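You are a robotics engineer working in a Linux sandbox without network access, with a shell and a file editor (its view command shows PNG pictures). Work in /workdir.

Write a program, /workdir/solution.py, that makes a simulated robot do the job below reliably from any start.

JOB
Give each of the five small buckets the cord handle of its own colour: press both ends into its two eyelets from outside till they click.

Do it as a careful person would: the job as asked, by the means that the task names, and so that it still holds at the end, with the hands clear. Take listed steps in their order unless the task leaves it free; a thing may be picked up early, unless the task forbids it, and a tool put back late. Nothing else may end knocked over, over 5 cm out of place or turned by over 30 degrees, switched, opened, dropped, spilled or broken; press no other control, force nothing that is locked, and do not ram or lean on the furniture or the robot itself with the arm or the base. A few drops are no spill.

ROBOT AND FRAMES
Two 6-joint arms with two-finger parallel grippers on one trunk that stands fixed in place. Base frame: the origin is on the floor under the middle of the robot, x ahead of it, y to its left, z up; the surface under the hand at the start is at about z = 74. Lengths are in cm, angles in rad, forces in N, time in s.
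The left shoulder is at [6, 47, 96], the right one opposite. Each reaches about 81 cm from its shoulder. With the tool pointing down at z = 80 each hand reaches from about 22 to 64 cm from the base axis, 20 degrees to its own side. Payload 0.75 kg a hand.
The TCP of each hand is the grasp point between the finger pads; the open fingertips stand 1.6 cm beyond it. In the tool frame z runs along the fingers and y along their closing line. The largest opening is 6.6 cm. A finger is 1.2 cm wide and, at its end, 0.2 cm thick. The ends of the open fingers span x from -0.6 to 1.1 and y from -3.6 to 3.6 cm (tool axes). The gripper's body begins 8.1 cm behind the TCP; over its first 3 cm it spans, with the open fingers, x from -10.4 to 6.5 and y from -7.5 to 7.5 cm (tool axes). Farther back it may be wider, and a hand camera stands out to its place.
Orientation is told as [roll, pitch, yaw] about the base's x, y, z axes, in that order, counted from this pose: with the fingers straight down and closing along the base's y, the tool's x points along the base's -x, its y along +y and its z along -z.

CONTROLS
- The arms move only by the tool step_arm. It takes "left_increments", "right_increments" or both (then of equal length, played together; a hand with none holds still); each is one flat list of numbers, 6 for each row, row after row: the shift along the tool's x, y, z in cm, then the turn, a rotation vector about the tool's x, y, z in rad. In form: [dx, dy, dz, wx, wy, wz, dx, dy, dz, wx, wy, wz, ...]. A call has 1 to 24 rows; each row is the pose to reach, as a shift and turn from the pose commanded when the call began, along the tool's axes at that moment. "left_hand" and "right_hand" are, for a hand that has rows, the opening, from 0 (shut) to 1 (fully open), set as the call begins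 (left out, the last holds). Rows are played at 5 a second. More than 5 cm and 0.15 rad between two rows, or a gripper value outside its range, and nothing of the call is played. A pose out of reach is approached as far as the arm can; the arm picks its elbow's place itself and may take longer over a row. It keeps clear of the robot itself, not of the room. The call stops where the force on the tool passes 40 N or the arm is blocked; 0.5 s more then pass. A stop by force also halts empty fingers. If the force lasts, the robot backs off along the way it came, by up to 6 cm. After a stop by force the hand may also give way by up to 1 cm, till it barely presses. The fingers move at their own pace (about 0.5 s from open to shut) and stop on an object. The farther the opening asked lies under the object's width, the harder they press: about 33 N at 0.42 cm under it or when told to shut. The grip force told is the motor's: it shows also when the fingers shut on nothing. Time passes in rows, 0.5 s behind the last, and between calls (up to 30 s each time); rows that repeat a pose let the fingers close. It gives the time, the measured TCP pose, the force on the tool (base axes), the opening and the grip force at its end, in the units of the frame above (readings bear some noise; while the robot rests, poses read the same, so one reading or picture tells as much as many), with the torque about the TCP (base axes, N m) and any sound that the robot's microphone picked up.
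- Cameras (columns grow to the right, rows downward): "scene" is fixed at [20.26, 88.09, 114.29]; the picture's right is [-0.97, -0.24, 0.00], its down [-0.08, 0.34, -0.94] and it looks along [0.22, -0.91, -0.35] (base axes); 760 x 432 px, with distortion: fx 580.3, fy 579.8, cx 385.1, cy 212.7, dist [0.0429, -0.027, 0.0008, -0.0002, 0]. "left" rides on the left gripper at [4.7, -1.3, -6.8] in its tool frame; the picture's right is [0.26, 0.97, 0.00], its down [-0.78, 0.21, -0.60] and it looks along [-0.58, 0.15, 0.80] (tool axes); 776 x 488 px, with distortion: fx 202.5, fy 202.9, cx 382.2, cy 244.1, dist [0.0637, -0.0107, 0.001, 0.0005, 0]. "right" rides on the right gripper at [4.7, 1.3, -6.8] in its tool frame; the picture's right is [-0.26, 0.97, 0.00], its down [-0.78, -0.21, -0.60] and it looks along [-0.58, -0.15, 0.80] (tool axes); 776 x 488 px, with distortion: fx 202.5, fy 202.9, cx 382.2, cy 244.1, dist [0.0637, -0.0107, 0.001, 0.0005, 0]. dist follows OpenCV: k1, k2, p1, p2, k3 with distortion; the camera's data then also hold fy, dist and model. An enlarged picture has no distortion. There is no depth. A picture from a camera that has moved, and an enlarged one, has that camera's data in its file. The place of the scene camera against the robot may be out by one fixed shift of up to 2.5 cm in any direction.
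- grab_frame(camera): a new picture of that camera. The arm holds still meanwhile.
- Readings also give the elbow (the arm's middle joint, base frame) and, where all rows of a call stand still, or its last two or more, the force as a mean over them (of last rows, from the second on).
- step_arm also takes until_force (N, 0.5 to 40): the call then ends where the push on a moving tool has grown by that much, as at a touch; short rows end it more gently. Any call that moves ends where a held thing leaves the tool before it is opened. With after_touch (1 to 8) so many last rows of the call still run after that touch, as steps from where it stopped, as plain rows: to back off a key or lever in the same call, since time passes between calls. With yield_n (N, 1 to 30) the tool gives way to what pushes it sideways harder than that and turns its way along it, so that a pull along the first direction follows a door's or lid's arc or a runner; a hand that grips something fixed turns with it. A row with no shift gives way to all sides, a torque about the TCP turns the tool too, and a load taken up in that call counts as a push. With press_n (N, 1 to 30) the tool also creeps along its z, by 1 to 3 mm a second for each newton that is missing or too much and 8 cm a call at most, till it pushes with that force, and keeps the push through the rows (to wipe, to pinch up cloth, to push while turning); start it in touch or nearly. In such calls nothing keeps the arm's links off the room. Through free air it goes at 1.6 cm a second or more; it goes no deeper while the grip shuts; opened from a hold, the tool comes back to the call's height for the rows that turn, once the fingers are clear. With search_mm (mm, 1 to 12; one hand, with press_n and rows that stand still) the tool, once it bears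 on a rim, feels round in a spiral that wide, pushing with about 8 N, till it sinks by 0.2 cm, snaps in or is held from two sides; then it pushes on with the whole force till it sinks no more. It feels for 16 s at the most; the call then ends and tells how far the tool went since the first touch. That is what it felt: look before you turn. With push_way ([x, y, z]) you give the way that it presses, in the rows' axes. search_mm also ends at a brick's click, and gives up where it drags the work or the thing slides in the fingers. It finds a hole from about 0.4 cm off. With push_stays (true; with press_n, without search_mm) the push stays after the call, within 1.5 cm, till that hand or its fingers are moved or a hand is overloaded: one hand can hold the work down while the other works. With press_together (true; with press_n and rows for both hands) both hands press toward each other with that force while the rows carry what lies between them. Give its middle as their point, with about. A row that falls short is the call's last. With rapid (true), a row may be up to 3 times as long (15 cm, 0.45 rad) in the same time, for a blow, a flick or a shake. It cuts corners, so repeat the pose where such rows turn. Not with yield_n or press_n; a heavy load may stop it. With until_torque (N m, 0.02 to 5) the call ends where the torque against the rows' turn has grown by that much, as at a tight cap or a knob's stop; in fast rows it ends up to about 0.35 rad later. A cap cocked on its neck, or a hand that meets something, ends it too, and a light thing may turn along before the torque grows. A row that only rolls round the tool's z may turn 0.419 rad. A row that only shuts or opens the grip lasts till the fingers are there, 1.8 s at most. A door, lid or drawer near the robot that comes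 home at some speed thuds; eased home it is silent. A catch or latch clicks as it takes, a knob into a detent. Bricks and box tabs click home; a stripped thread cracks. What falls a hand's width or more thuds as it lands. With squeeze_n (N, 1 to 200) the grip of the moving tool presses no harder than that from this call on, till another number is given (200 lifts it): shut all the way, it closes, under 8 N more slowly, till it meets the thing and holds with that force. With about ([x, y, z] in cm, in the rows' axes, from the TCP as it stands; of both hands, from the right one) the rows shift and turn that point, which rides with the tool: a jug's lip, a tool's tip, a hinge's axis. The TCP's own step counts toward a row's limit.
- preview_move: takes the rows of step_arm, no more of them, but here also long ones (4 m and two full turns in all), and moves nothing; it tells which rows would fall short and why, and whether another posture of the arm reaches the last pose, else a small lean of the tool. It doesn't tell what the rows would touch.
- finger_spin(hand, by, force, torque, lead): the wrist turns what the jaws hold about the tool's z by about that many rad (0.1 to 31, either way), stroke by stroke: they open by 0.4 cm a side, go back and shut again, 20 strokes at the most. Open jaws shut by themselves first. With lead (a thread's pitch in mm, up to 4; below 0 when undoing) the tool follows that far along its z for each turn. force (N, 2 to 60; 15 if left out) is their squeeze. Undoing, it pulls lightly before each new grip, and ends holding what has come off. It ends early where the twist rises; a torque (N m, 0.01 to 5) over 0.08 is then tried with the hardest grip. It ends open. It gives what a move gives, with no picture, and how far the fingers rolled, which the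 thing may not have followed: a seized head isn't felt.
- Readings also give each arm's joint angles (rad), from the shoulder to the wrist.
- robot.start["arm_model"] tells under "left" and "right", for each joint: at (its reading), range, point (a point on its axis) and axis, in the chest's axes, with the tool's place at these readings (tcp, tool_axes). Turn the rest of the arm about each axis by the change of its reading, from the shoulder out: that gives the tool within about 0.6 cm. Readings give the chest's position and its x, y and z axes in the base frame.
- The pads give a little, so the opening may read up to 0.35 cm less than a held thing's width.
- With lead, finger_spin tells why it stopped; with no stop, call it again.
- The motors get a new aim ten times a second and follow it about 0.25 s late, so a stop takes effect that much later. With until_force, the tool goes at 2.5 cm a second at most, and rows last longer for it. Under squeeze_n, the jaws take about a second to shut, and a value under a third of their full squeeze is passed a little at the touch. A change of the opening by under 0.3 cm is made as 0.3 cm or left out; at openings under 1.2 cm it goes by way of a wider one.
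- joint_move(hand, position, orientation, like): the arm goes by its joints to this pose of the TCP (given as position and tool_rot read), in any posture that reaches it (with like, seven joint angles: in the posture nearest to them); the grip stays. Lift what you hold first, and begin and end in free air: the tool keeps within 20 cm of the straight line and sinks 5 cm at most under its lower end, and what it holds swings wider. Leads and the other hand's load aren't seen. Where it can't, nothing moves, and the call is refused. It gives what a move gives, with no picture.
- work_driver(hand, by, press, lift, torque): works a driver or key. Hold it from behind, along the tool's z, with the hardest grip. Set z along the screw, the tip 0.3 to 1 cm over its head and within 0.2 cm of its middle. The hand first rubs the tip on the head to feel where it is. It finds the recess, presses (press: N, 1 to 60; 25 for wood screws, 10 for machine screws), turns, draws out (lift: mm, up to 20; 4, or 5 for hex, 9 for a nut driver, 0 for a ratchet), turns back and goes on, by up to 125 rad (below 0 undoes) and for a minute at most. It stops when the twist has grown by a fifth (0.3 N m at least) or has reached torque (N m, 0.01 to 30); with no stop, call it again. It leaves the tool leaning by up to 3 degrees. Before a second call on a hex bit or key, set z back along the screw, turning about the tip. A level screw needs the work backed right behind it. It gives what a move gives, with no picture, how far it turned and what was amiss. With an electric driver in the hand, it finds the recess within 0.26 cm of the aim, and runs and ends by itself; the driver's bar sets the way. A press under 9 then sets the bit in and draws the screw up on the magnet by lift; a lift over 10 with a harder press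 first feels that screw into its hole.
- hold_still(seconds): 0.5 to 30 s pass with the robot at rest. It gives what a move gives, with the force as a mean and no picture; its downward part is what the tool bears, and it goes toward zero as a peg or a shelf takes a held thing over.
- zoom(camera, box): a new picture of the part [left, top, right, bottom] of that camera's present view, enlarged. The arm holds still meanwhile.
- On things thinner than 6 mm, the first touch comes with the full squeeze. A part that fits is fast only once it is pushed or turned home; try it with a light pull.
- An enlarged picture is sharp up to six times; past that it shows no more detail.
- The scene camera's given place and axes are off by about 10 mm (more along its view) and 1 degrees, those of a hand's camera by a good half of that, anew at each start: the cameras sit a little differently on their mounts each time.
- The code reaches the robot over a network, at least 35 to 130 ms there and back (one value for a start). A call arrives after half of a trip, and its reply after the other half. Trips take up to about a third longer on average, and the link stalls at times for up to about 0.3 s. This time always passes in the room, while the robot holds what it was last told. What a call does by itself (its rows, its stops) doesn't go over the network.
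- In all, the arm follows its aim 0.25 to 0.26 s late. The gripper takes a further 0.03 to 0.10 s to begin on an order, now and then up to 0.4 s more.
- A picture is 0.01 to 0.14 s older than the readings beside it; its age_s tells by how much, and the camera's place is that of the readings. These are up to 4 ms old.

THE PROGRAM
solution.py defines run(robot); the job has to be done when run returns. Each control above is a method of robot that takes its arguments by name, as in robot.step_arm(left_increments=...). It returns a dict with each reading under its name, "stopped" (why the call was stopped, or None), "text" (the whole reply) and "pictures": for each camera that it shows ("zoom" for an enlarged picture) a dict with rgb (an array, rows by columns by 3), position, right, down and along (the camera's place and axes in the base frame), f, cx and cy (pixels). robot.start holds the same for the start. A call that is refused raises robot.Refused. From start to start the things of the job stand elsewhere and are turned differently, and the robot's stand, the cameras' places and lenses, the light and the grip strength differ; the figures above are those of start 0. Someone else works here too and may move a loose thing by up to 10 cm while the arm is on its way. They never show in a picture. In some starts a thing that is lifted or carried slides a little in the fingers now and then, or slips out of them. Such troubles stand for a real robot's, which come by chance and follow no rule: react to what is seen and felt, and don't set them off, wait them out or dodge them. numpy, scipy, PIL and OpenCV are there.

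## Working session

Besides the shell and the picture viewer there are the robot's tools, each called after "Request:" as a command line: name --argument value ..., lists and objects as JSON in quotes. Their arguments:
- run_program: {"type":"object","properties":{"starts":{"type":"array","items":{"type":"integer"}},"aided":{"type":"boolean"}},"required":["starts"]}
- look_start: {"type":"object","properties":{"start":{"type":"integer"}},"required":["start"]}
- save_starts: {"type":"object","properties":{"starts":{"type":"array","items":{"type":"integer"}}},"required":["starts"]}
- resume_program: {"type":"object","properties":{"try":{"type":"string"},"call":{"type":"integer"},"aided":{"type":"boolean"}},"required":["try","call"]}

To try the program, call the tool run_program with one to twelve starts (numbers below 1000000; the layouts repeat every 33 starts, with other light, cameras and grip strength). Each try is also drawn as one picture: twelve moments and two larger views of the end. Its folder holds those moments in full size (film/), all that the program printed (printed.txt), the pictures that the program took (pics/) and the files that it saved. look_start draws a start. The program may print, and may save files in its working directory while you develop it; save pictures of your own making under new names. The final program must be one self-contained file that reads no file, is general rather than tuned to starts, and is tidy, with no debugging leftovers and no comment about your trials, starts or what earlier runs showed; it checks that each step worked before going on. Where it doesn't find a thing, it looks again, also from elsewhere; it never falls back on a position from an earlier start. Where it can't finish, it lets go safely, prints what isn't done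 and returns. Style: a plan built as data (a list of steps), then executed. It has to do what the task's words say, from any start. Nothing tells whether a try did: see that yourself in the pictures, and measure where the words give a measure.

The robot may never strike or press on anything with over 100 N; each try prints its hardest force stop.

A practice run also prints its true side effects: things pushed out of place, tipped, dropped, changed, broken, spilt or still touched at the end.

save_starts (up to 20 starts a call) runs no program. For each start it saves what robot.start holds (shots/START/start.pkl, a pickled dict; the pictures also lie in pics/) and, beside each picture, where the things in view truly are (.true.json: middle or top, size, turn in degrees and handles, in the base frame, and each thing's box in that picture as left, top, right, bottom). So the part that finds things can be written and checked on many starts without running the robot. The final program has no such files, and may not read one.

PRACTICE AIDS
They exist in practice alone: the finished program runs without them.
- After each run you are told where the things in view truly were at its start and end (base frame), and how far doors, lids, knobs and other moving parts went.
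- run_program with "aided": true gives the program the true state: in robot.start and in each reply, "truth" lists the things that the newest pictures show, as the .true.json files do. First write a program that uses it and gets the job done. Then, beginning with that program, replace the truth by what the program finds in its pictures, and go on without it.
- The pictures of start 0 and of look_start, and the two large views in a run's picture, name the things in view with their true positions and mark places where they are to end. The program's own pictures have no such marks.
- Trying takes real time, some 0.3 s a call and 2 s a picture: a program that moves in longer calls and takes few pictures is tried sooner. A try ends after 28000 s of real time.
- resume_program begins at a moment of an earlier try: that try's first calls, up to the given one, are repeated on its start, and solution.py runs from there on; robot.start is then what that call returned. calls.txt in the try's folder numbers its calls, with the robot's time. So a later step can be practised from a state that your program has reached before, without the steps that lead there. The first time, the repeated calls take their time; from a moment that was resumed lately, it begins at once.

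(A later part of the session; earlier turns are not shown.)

Request:
run_program --starts '[283,284,285,286,287,288,289,290,291,292,293,294]'

```text
start 283: the program ran to its end; ended at 1241 s after 845 calls; force stops 0; side effects: none; picture: runs/052_start283/film.png
truly, at the start (base frame, cm): cord handle middle [34.5, 10.0, 74.3]; cord end middle [34.4, 1.3, 74.6], turned 14.0 degrees; cord end middle [38.8, 2.4, 74.6], turned -166.0 degrees; cord handle middle [32.2, -23.1, 74.3]; cord end middle [29.8, -31.4, 74.6], turned 2.0 degrees; cord end middle [34.6, -31.5, 74.6], turned 178.0 degrees; cord handle middle [29.0, 18.7, 74.3]; cord end middle [27.8, 27.3, 74.6], turned -6.0 degrees; cord end middle [32.6, 26.6, 74.6], turned 169.0 degrees; cord handle middle [37.1, 44.5, 74.3]; cord end middle [30.1, 49.7, 74.6], turned 40.0 degrees; cord end middle [33.9, 52.7, 74.6], turned -145.0 degrees; cord handle middle [26.4, 8.6, 74.2]; cord end middle [28.1, 17.2, 74.6], turned -27.0 degrees; cord end middle [32.5, 14.8, 74.6], turned 151.0 degrees; small bucket middle [51.0, 28.0, 79.4], turned -89.0 degrees
truly, at the end (base frame, cm): cord handle middle [61.0, 42.3, 79.1]; cord end middle [68.3, 42.9, 83.2], turned -108.0 degrees; cord end middle [55.7, 47.1, 83.2], turned 72.0 degrees; cord handle middle [51.2, 30.0, 79.3]; cord end middle [58.2, 28.8, 83.1], turned -78.0 degrees; cord end middle [45.1, 26.5, 83.6], turned -70.0 degrees; cord handle middle [52.3, 10.5, 79.2]; cord end middle [58.6, 14.2, 83.2], turned -81.0 degrees; cord end middle [45.5, 12.1, 83.2], turned -82.0 degrees; cord handle middle [51.7, -2.0, 79.1]; cord end middle [45.4, -5.3, 83.2], turned 98.0 degrees; cord end middle [58.5, -3.3, 83.2], turned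 99.0 degrees; cord handle middle [56.1, -23.6, 79.0]; cord end middle [50.6, -19.2, 83.4], turned -108.0 degrees; small bucket middle [51.5, 27.6, 79.5], turned -80.0 degrees; handle box middle [37.0, -71.5, 75.9], turned -84.0 degrees
Setback with the yellow handle in press_ends_in: the plug has shifted in the right hand

start 284: the program ran to its end; ended at 1028 s after 676 calls; force stops 0; side effects: none; picture: runs/052_start284/film.png
truly, at the start (base frame, cm): cord handle middle [35.9, -5.6, 74.3]; cord end middle [37.4, -14.2, 74.6], turned 28.0 degrees; cord end middle [41.7, -12.1, 74.6], turned -156.0 degrees; cord handle middle [42.8, -38.7, 74.3]; cord end middle [43.2, -45.8, 74.6], turned -5.0 degrees; cord end middle [47.9, -46.4, 74.6], turned 172.0 degrees; cord handle middle [46.2, 18.9, 74.3]; cord end middle [41.9, 25.5, 74.6], turned 33.0 degrees; cord end middle [46.0, 28.0, 74.6], turned -151.0 degrees; cord handle middle [38.7, 30.5, 74.3]; cord end middle [36.9, 39.0, 74.6], turned -2.0 degrees; cord end middle [41.7, 38.6, 74.6], turned 173.0 degrees; cord handle middle [45.0, -7.4, 74.3]; cord end middle [39.6, -0.6, 74.6], turned 24.0 degrees; cord end middle [44.1, 1.2, 74.6], turned -160.0 degrees; small bucket middle [56.2, 16.9, 79.4], turned -98.0 degrees
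truly, at the end (base frame, cm): cord handle middle [65.5, 31.1, 79.3]; cord end middle [72.1, 34.3, 83.2], turned -84.0 degrees; cord end middle [58.8, 33.7, 83.2], turned 93.0 degrees; cord handle middle [56.1, 13.9, 79.5]; cord end middle [62.8, 15.4, 83.2], turned -99.0 degrees; cord end middle [49.8, 17.8, 83.3], turned 79.0 degrees; cord handle middle [57.0, 1.2, 79.4]; cord end middle [63.4, -1.8, 83.2], turned 89.0 degrees; cord end middle [50.2, -1.6, 83.2], turned 89.0 degrees; cord handle middle [58.8, -14.2, 79.2]; cord end middle [65.9, -14.6, 83.2], turned 111.0 degrees; cord end middle [53.5, -19.2, 83.2], turned 110.0 degrees; cord handle middle [48.6, -33.4, 79.3]; cord end middle [42.1, -36.3, 83.2], turned 92.0 degrees; cord end middle [55.4, -35.9, 83.2], turned 92.0 degrees; small bucket middle [48.7, -36.1, 79.4], turned -88.0 degrees

start 285: the program ran to its end; ended at 1124 s after 771 calls; force stops 0; side effects: none; picture: runs/052_start285/film.png
truly, at the start (base frame, cm): cord handle middle [36.1, -6.1, 74.3]; cord end middle [33.3, -14.3, 74.6], turned -1.0 degrees; cord end middle [38.0, -14.6, 74.6], turned 175.0 degrees; cord handle middle [24.7, -22.1, 74.3]; cord end middle [25.8, -30.7, 74.6], turned 25.0 degrees; cord end middle [30.2, -28.8, 74.6], turned -159.0 degrees; cord handle middle [29.6, 14.5, 74.3]; cord end middle [22.0, 19.8, 74.6], turned 20.0 degrees; cord end middle [26.6, 21.1, 74.6], turned -166.0 degrees; cord handle middle [26.8, 40.9, 74.3]; cord end middle [28.4, 49.4, 74.6], turned -24.0 degrees; cord end middle [32.7, 47.3, 74.6], turned 151.0 degrees; cord handle middle [27.9, 2.4, 74.3]; cord end middle [24.6, 10.5, 74.6], turned 9.0 degrees; cord end middle [29.4, 11.0,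 74.6], turned 172.0 degrees; small bucket middle [48.3, -13.2, 79.4], turned -94.0 degrees
truly, at the end (base frame, cm): cord handle middle [37.1, 36.3, 79.3]; cord end middle [30.8, 32.7, 83.2], turned 94.0 degrees; cord end middle [44.0, 34.3, 83.2], turned -83.0 degrees; cord handle middle [48.5, 17.7, 79.1]; cord end middle [41.8, 20.0, 83.2], turned 91.0 degrees; cord end middle [55.1, 20.4, 83.2], turned -103.0 degrees; cord handle middle [46.8, 5.6, 79.2]; cord end middle [40.1, 2.9, 83.2], turned 92.0 degrees; cord end middle [53.3, 3.2, 83.2], turned 92.0 degrees; cord handle middle [49.5, -10.2, 79.8]; cord end middle [55.2, -14.9, 83.2], turned 76.0 degrees; cord end middle [42.3, -11.7, 83.2], turned 76.0 degrees; cord handle middle [57.2, -29.5, 80.0]; cord end middle [61.6, -35.4, 83.2], turned 63.0 degrees; cord end middle [49.8, -29.4, 83.2], turned 63.0 degrees; small bucket middle [37.4, 33.5, 79.4], turned -83.0 degrees

start 286: the program ran to its end; ended at 1087 s after 717 calls; force stops 0; side effects: none; picture: runs/052_start286/film.png
truly, at the start (base frame, cm): cord handle middle [36.7, -8.9, 74.3]; cord end middle [32.6, -17.2, 74.6], turned 7.0 degrees; cord end middle [37.3, -16.6, 74.6], turned -174.0 degrees; cord handle middle [38.7, -43.1, 74.3]; cord end middle [41.8, -51.2, 74.6], turned 39.0 degrees; cord end middle [45.6, -48.3, 74.6], turned -145.0 degrees; cord handle middle [27.2, 4.8, 74.2]; cord end middle [30.5, 12.8, 74.6], turned -39.0 degrees; cord end middle [34.2, 9.8, 74.6], turned -39.0 degrees; cord handle middle [39.6, 36.4, 74.2]; cord end middle [41.2, 41.9, 74.6], turned 13.0 degrees; cord end middle [45.9, 42.9, 74.6], turned 172.0 degrees; cord handle middle [31.1, -11.1, 74.3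]; cord end middle [29.8, -4.0, 74.6], turned 21.0 degrees; cord end middle [34.4, -2.4, 74.6], turned -177.0 degrees; small bucket middle [56.7, -18.7, 79.4], turned -87.0 degrees
truly, at the end (base frame, cm): cord handle middle [42.8, 33.1, 79.1]; cord end middle [49.6, 32.0, 83.1], turned -77.0 degrees; cord end middle [36.5, 29.6, 83.5], turned 96.0 degrees; cord handle middle [55.5, 16.9, 79.0]; cord end middle [62.5, 16.4, 83.2], turned -73.0 degrees; cord end middle [49.7, 12.6, 83.2], turned 116.0 degrees; cord handle middle [52.3, 0.8, 79.4]; cord end middle [58.8, -2.5, 83.2], turned 87.0 degrees; cord end middle [45.5, -1.7, 83.2], turned 86.0 degrees; cord handle middle [57.3, -15.3, 81.5]; cord end middle [50.6, -18.6, 83.2], turned 85.0 degrees; cord end middle [63.9, -19.7, 83.2], turned -95.0 degrees; cord handle middle [62.2, -31.2, 79.3]; cord end middle [55.8, -34.3, 83.2], turned 93.0 degrees; cord end middle [69.0, -33.6, 83.2], turned 94.0 degrees; small bucket middle [43.0, 30.7, 79.5], turned -80.0 degrees

start 287: the program ran to its end; ended at 1188 s after 825 calls; force stops 0; side effects: none; picture: runs/052_start287/film.png
truly, at the start (base frame, cm): cord handle middle [34.2, -14.4, 74.3]; cord end middle [31.3, -22.6, 74.6], turned 175.0 degrees; cord end middle [36.0, -22.9, 74.6], turned -3.0 degrees; cord handle middle [30.2, -33.5, 74.3]; cord end middle [27.7, -41.9, 74.6], turned 1.0 degrees; cord end middle [32.5, -41.9, 74.6], turned 177.0 degrees; cord handle middle [31.3, 1.8, 74.3]; cord end middle [28.0, 9.9, 74.6], turned 5.0 degrees; cord end middle [33.0, 10.4, 74.6], turned -175.0 degrees; cord handle middle [41.6, 28.8, 74.3]; cord end middle [35.3, 34.9, 74.6], turned 32.0 degrees; cord end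 middle [39.5, 37.3, 74.6], turned -152.0 degrees; cord handle middle [32.1, -4.3, 74.4]; cord end middle [31.5, 4.5, 74.6], turned 168.0 degrees; cord end middle [36.2, 3.3, 74.6], turned 167.0 degrees; small bucket middle [51.9, -19.2, 79.4], turned -75.0 degrees
truly, at the end (base frame, cm): cord handle middle [49.4, 32.6, 79.1]; cord end middle [43.7, 36.7, 83.2], turned 76.0 degrees; cord end middle [56.5, 33.2, 83.3], turned 78.0 degrees; cord handle middle [56.4, 11.9, 79.2]; cord end middle [51.2, 16.9, 83.2], turned 68.0 degrees; cord end middle [63.5, 11.9, 83.2], turned 69.0 degrees; cord handle middle [52.8, 0.3, 79.1]; cord end middle [46.0, -1.7, 83.2], turned 87.0 degrees; cord end middle [59.3, -2.5, 83.2], turned 87.0 degrees; cord handle middle [51.0, -16.4, 79.5]; cord end middle [45.7, -21.3, 83.2], turned 108.0 degrees; cord handle middle [54.3, -41.6, 79.5]; cord end middle [51.8, -34.8, 83.2], turned -136.0 degrees; cord end middle [61.1, -44.3, 83.2], turned -136.0 degrees; small bucket middle [50.2, 34.9, 79.4], turned -105.0 degrees; small bucket middle [56.4, -39.5, 79.4], turned -136.0 degrees
Setback with the purple handle in press_ends_in: the purple bucket has slid from its place

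start 288: the program ran to its end; ended at 1278 s after 851 calls; force stops 0; side effects: none; picture: runs/052_start288/film.png
truly, at the start (base frame, cm): cord handle middle [40.1, -9.1, 74.3]; cord end middle [33.3, -14.5, 74.6], turned -33.0 degrees; cord end middle [37.2, -17.3, 74.6], turned 142.0 degrees; cord handle middle [40.4, -26.8, 74.3]; cord end middle [33.2, -31.8, 74.6], turned -37.0 degrees; cord end middle [37.0, -34.8, 74.6], turned 139.0 degrees; cord handle middle [40.9, 16.2, 74.3]; cord end middle [35.4, 23.1, 74.6], turned 18.0 degrees; cord end middle [40.0, 24.7, 74.6], turned -164.0 degrees; cord handle middle [39.3, 16.8, 74.3]; cord end middle [38.0, 32.2, 74.6], turned -179.0 degrees; cord end middle [44.2, 2.1, 74.6], turned 16.0 degrees; cord handle middle [38.3, -7.6, 74.3]; cord end middle [38.9, 1.1, 74.6], turned -17.0 degrees; cord end middle [43.4, -0.6, 74.6], turned 161.0 degrees; small bucket middle [55.6, -14.6, 79.4], turned -88.0 degrees
truly, at the end (base frame, cm): cord handle middle [60.8, 37.6, 79.3]; cord end middle [66.5, 42.2, 83.2], turned 105.0 degrees; cord end middle [53.6, 38.7, 83.2], turned 105.0 degrees; cord handle middle [56.3, 20.8, 79.8]; cord end middle [63.3, 23.2, 83.2], turned 83.0 degrees; cord end middle [50.1, 24.9, 83.2], turned 83.0 degrees; cord handle middle [56.9, 0.0, 79.9]; cord end middle [49.9, 2.5, 83.2], turned -84.0 degrees; cord end middle [63.1, 3.8, 83.2], turned -84.0 degrees; cord handle middle [56.2, -11.6, 79.3]; cord end middle [62.5, -15.3, 83.2], turned 83.0 degrees; cord end middle [49.3, -13.6, 83.2], turned 83.0 degrees; cord handle middle [56.4, -31.9, 79.7]; cord end middle [62.4, -36.1, 83.2], turned 80.0 degrees; cord end middle [49.3, -33.7,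 83.2], turned 80.0 degrees; small bucket middle [55.8, -34.9, 79.4], turned -100.0 degrees

start 289: the program ran to its end; ended at 993 s after 633 calls; force stops 0; side effects: none; picture: runs/052_start289/film.png
truly, at the start (base frame, cm): cord handle middle [24.2, -6.6, 74.3]; cord end middle [25.7, -15.1, 74.6], turned 28.0 degrees; cord end middle [30.0, -13.1, 74.6], turned -156.0 degrees; cord handle middle [23.0, -33.2, 74.3]; cord end middle [24.3, -41.8, 74.6], turned 26.0 degrees; cord end middle [28.6, -39.9, 74.6], turned -158.0 degrees; cord handle middle [41.8, 26.0, 74.3]; cord end middle [38.1, 32.3, 74.6], turned 40.0 degrees; cord end middle [41.9, 35.3, 74.6], turned -147.0 degrees; cord handle middle [26.2, 28.4, 74.3]; cord end middle [26.9, 37.1, 74.6], turned -18.0 degrees; cord end middle [31.4, 35.5, 74.6], turned 157.0 degrees; cord handle middle [28.1, 2.6, 74.3]; cord end middle [25.1, 10.8, 74.6], turned 7.0 degrees; cord end middle [29.9, 11.1, 74.6], turned -178.0 degrees; small bucket middle [49.2, -13.1, 79.4], turned -70.0 degrees
truly, at the end (base frame, cm): cord handle middle [52.3, 37.8, 79.3]; cord end middle [59.4, 36.8, 83.1], turned -76.0 degrees; cord end middle [46.5, 34.1, 83.6], turned -72.0 degrees; cord handle middle [51.7, 16.9, 79.2]; cord end middle [45.2, 19.8, 83.2], turned 88.0 degrees; cord end middle [58.5, 19.4, 83.2], turned 88.0 degrees; cord handle middle [46.7, 5.9, 79.6]; cord end middle [53.4, 3.8, 83.2], turned 100.0 degrees; cord end middle [40.2, 2.5, 83.4], turned 96.0 degrees; cord handle middle [49.3, -10.6, 79.2]; cord end middle [43.2, -14.2, 83.2], turned 99.0 degrees; cord end middle [56.3, -12.1, 83.2], turned 97.0 degrees; cord handle middle [53.1, -35.2, 79.2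]; cord end middle [59.1, -39.0, 83.2], turned -144.0 degrees; cord end middle [51.1, -28.5, 83.4], turned -145.0 degrees; small bucket middle [52.8, 35.3, 79.5], turned -78.0 degrees

start 290: the program ran to its end; ended at 1126 s after 757 calls; force stops 0; side effects: none; picture: runs/052_start290/film.png
truly, at the start (base frame, cm): cord handle middle [37.4, -4.5, 74.3]; cord end middle [34.2, -12.6, 74.6], turned -6.0 degrees; cord end middle [38.7, -13.1, 74.6], turned 174.0 degrees; cord handle middle [31.3, -23.6, 74.2]; cord end middle [32.7, -32.2, 74.6], turned -154.0 degrees; cord end middle [37.0, -30.1, 74.6], turned -154.0 degrees; cord handle middle [44.1, 21.8, 74.3]; cord end middle [40.2, 29.6, 74.6], turned 12.0 degrees; cord end middle [45.0, 30.5, 74.6], turned -172.0 degrees; cord handle middle [42.3, 43.0, 74.3]; cord end middle [40.8, 51.6, 74.6], turned -4.0 degrees; cord end middle [45.6, 51.1, 74.6], turned 172.0 degrees; cord handle middle [39.7, -5.1, 74.3]; cord end middle [33.9, 1.5, 74.6], turned 24.0 degrees; cord end middle [38.5, 3.6, 74.6], turned -156.0 degrees; small bucket middle [60.2, -9.3, 79.4], turned -81.0 degrees
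truly, at the end (base frame, cm): cord handle middle [58.0, 40.0, 79.2]; cord end middle [52.6, 44.6, 83.2], turned 71.0 degrees; cord handle middle [60.4, 21.7, 79.2]; cord end middle [54.5, 25.5, 83.2], turned 78.0 degrees; cord handle middle [56.9, 4.6, 79.7]; cord end middle [50.5, 8.1, 83.2], turned -93.0 degrees; cord handle middle [59.7, -6.5, 79.3]; cord end middle [54.4, -11.4, 83.2], turned 110.0 degrees; cord handle middle [62.8, -28.2, 79.3]; cord end middle [69.9, -27.0, 83.2], turned -103.0 degrees; cord end middle [56.9, -24.1, 83.2], turned -103.0 degrees; small bucket middle [59.0, 42.3, 79.5], turned -110.0 degrees; small bucket middle [61.0, 24.2, 79.4], turned -102.0 degrees; small bucket middle [63.4, -25.6, 79.4], turned -102.0 degrees

start 291: the program ran to its end; ended at 1094 s after 730 calls; force stops 0; side effects: none; picture: runs/052_start291/film.png
truly, at the start (base frame, cm): cord handle middle [35.8, -10.2, 74.3]; cord end middle [32.1, -18.1, 74.6], turned -4.0 degrees; cord end middle [36.8, -18.9, 74.6], turned 165.0 degrees; cord handle middle [31.5, -28.4, 74.3]; cord end middle [28.0, -36.3, 74.6], turned -6.0 degrees; cord end middle [32.7, -37.0, 74.6], turned 170.0 degrees; cord handle middle [47.1, 18.2, 74.3]; cord end middle [40.7, 24.1, 74.6], turned 34.0 degrees; cord end middle [44.8, 26.6, 74.6], turned -151.0 degrees; cord handle middle [28.8, 36.8, 74.3]; cord end middle [30.8, 45.3, 74.6], turned -27.0 degrees; cord end middle [35.0, 43.0, 74.6], turned 149.0 degrees; cord handle middle [36.9, 1.0, 74.3]; cord end middle [36.1, 9.7, 74.6], turned -5.0 degrees; cord end middle [40.8, 8.8, 74.6], turned 163.0 degrees; small bucket middle [54.7, 20.9, 79.4], turned -92.0 degrees
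truly, at the end (base frame, cm): cord handle middle [47.1, 41.0, 79.0]; cord end middle [53.1, 44.7, 83.2], turned -38.0 degrees; cord end middle [44.7, 34.3, 83.2], turned 142.0 degrees; cord handle middle [56.7, 18.2, 79.3]; cord end middle [50.5, 21.9, 83.2], turned 81.0 degrees; cord end middle [63.6, 19.7, 83.5], turned 80.0 degrees; cord handle middle [51.9, 6.1, 80.0]; cord end middle [58.1, 2.7, 84.0], turned 92.0 degrees; cord end middle [44.9, 3.4, 83.1], turned 84.0 degrees; cord handle middle [55.3, -9.6, 79.8]; cord end middle [62.0, -12.7, 83.2], turned 91.0 degrees; cord end middle [48.8, -12.9, 83.2], turned 91.0 degrees; cord handle middle [51.6, -31.3, 79.2]; cord end middle [46.4, -26.4, 83.2], turned -103.0 degrees; small bucket middle [48.9, 39.5, 79.4], turned -39.0 degrees; small bucket middle [52.6, -28.7, 79.4], turned -110.0 degrees

start 292: the program ran to its end; ended at 1193 s after 809 calls; force stops 0; side effects: none; picture: runs/052_start292/film.png
truly, at the start (base frame, cm): cord handle middle [29.0, -6.6, 74.3]; cord end middle [25.2, -14.4, 74.6], turned -11.0 degrees; cord end middle [29.7, -15.2, 74.6], turned 169.0 degrees; cord handle middle [25.5, -16.8, 74.3]; cord end middle [22.7, -25.1, 74.6], turned -1.0 degrees; cord end middle [27.5, -25.3, 74.6], turned 176.0 degrees; cord handle middle [31.5, 22.8, 74.3]; cord end middle [31.7, 31.5, 74.6], turned -9.0 degrees; cord end middle [36.3, 30.1, 74.6], turned 160.0 degrees; cord handle middle [29.9, 34.7, 74.3]; cord end middle [28.9, 42.0, 74.6], turned 15.0 degrees; cord end middle [33.6, 43.2, 74.6], turned -171.0 degrees; cord handle middle [23.1, 12.6, 74.3]; cord end middle [21.7, 21.2, 74.6], turned -5.0 degrees; cord end middle [26.5, 20.6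, 74.6], turned 171.0 degrees; small bucket middle [46.5, 8.0, 79.4], turned -86.0 degrees
truly, at the end (base frame, cm): cord handle middle [49.1, 46.7, 79.2]; cord end middle [55.6, 49.8, 83.2], turned -42.0 degrees; cord end middle [46.7, 39.9, 83.3], turned -43.0 degrees; cord handle middle [47.9, 23.4, 79.2]; cord end middle [41.7, 27.0, 83.2], turned 81.0 degrees; cord end middle [54.8, 24.9, 83.2], turned 81.0 degrees; cord handle middle [46.9, 5.1, 79.5]; cord handle middle [51.7, -7.8, 79.7]; cord end middle [44.8, -10.1, 83.2], turned 86.0 degrees; cord end middle [58.0, -10.9, 83.2], turned -94.0 degrees; cord handle middle [45.1, -31.6, 79.3]; cord end middle [52.1, -32.8, 83.1], turned -121.0 degrees; small bucket middle [46.3, -29.4, 79.6], turned -120.0 degrees; small bucket middle [51.1, 44.8, 79.4], turned -42.0 degrees; small bucket middle [48.3, 26.0, 79.4], turned -99.0 degrees; handle box middle [32.0, -76.5, 75.9], turned -84.0 degrees
Setback with the green handle in press_ends_in: the green bucket has slid from its place

start 293: the program ran to its end; ended at 1303 s after 876 calls; force stops 1, the hardest at 40 N; side effects: none; picture: runs/052_start293/film.png
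truly, at the start (base frame, cm): cord handle middle [53.0, -29.4, 76.3]; cord end middle [49.8, -33.7, 74.6], turned -5.0 degrees; cord end middle [54.6, -34.2, 74.6], turned -6.0 degrees; cord handle middle [37.1, -37.3, 74.3]; cord end middle [36.2, -45.9, 74.6], turned 12.0 degrees; cord end middle [40.9, -45.1, 74.6], turned -173.0 degrees; cord handle middle [32.3, 3.8, 74.3]; cord end middle [28.5, 11.6, 74.6], turned 12.0 degrees; cord end middle [33.2, 12.4, 74.6], turned -172.0 degrees; cord handle middle [34.0, 28.0, 74.3]; cord end middle [29.9, 35.7, 74.6], turned 14.0 degrees; cord end middle [34.7, 36.7, 74.6], turned -171.0 degrees; cord handle middle [36.3, -19.5, 74.3]; cord end middle [36.0, -10.8, 74.6], turned -12.0 degrees; cord end middle [40.7, -12.0, 74.6], turned 164.0 degrees; small bucket middle [52.7, -23.8, 79.4], turned -80.0 degrees
truly, at the end (base frame, cm): cord handle middle [45.9, 33.0, 80.5]; cord end middle [52.8, 35.5, 83.1], turned 114.0 degrees; cord end middle [43.7, 25.7, 83.6], turned -36.0 degrees; cord handle middle [52.9, 8.9, 79.3]; cord end middle [59.2, 12.3, 83.2], turned -85.0 degrees; cord end middle [46.0, 11.1, 83.2], turned 95.0 degrees; cord handle middle [52.0, -4.7, 79.1]; cord end middle [45.4, -6.9, 83.2], turned 88.0 degrees; cord end middle [58.6, -7.5, 83.2], turned 88.0 degrees; cord handle middle [52.8, -21.3, 79.3]; cord end middle [60.0, -22.3, 83.2], turned 105.0 degrees; cord end middle [47.2, -25.7, 83.2], turned 105.0 degrees; cord handle middle [60.3, -42.8, 79.2]; cord end middle [53.5, -44.8, 83.2], turned 84.0 degrees; cord end middle [66.7, -46.2, 83.2], turned 84.0 degrees; small bucket middle [48.2, 30.5, 79.5], turned -43.0 degrees
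Setback with the black handle in pick_cord: a move was cut short: stopped in row 1 (right hand): the force on the tool passed its limit at 40 N (the readings are from after the stop); the commanded pose is now the measured one
Setback with the green handle in press_ends_in: the green bucket has slid from its place

start 294: the program ran to its end; ended at 1279 s after 889 calls; force stops 0; side effects: none; picture: runs/052_start294/film.png
truly, at the start (base frame, cm): cord handle middle [44.6, -21.3, 74.3]; cord end middle [44.5, -29.1, 74.6], turned 1.0 degrees; cord end middle [49.1, -29.0, 74.6], turned -179.0 degrees; cord handle middle [33.8, -25.1, 74.3]; cord end middle [30.7, -33.2, 74.6], turned -3.0 degrees; cord end middle [35.4, -33.6, 74.6], turned 173.0 degrees; cord handle middle [43.5, 5.4, 74.3]; cord end middle [41.7, 12.3, 74.6], turned 26.0 degrees; cord end middle [46.0, 14.3, 74.6], turned -163.0 degrees; cord handle middle [39.3, 35.3, 74.3]; cord end middle [40.9, 43.8, 74.6], turned -24.0 degrees; cord end middle [45.2, 41.6, 74.6], turned 151.0 degrees; cord handle middle [34.2, -9.3, 74.3]; cord end middle [29.7, -1.8, 74.6], turned 17.0 degrees; cord end middle [34.4, -0.6, 74.6], turned -168.0 degrees; small bucket middle [55.3, 15.7, 79.4], turned -86.0 degrees
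truly, at the end (base frame, cm): cord handle middle [58.9, 37.2, 79.3]; cord end middle [55.0, 31.2, 83.2], turned 127.0 degrees; cord handle middle [55.4, 18.2, 79.3]; cord end middle [48.6, 15.8, 83.3], turned 85.0 degrees; cord end middle [61.9, 15.0, 83.2], turned -93.0 degrees; cord handle middle [50.9, 1.2, 80.3]; cord end middle [58.4, -0.4, 83.2], turned -75.0 degrees; cord end middle [45.5, -3.7, 83.2], turned 105.0 degrees; cord handle middle [54.3, -13.1, 79.2]; cord end middle [47.4, -15.0, 83.3], turned 85.0 degrees; cord end middle [60.6, -16.1, 83.3], turned 84.0 degrees; cord handle middle [45.6, -41.8, 79.3]; cord end middle [52.6, -43.0, 83.1], turned -120.0 degrees; cord end middle [41.2, -36.2, 83.6], turned -122.0 degrees; small bucket middle [46.8, -39.5, 79.5], turned -121.0 degrees; small bucket middle [60.5, 34.9, 79.4], turned -56.0 degrees
Setback with the green handle in take_both_ends: the green cord's end is not where it was
```

```bash
cd /workdir/dev && OMP_NUM_THREADS=1 python3 pic3.py 270 052_start283 052_start287 052_start290 052_start291 052_start292 052_start294 && cp m.jpg m1.jpg && OMP_NUM_THREADS=1 python3 pic3.py 270 052_start284 052_start285 052_start286 052_start288 052_start289 052_start293; cd ..; cat runs/05[012]_start*/printed.txt | cut -c1-150 | sort | uniq -c; grep -l . runs/05[012]_start*/printed.txt | wc -l
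```

```text
      1 Setback with the black handle in pick_cord: a move was cut short: stopped in row 1 (right hand): the force on the tool passed its limit at 40 N (the r
      3 Setback with the black handle in pick_cord: the black cord's end points the other way
      1 Setback with the green handle in bring_bucket: the green bucket does not stand as it should
      1 Setback with the green handle in press_ends_in: an eyelet of the green bucket was not found
      3 Setback with the green handle in press_ends_in: the green bucket has slid from its place
      1 Setback with the green handle in take_both_ends: the green cord's end is not where it was
      2 Setback with the purple handle in pick_cord: the purple cord's end points the other way
      2 Setback with the purple handle in press_ends_in: the purple bucket has slid from its place
      1 Setback with the yellow handle in bring_bucket: a move was cut short: stopped in row 13 (right hand): the held thing left the tool; the commanded pose
      1 Setback with the yellow handle in press_ends_in: the plug has shifted in the right hand
      1 Setback with the yellow handle in press_ends_in: the yellow cord's pins keep missing the holes
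      1 Setback with the yellow handle in take_both_ends: the yellow cord's end is not where it was
15
```

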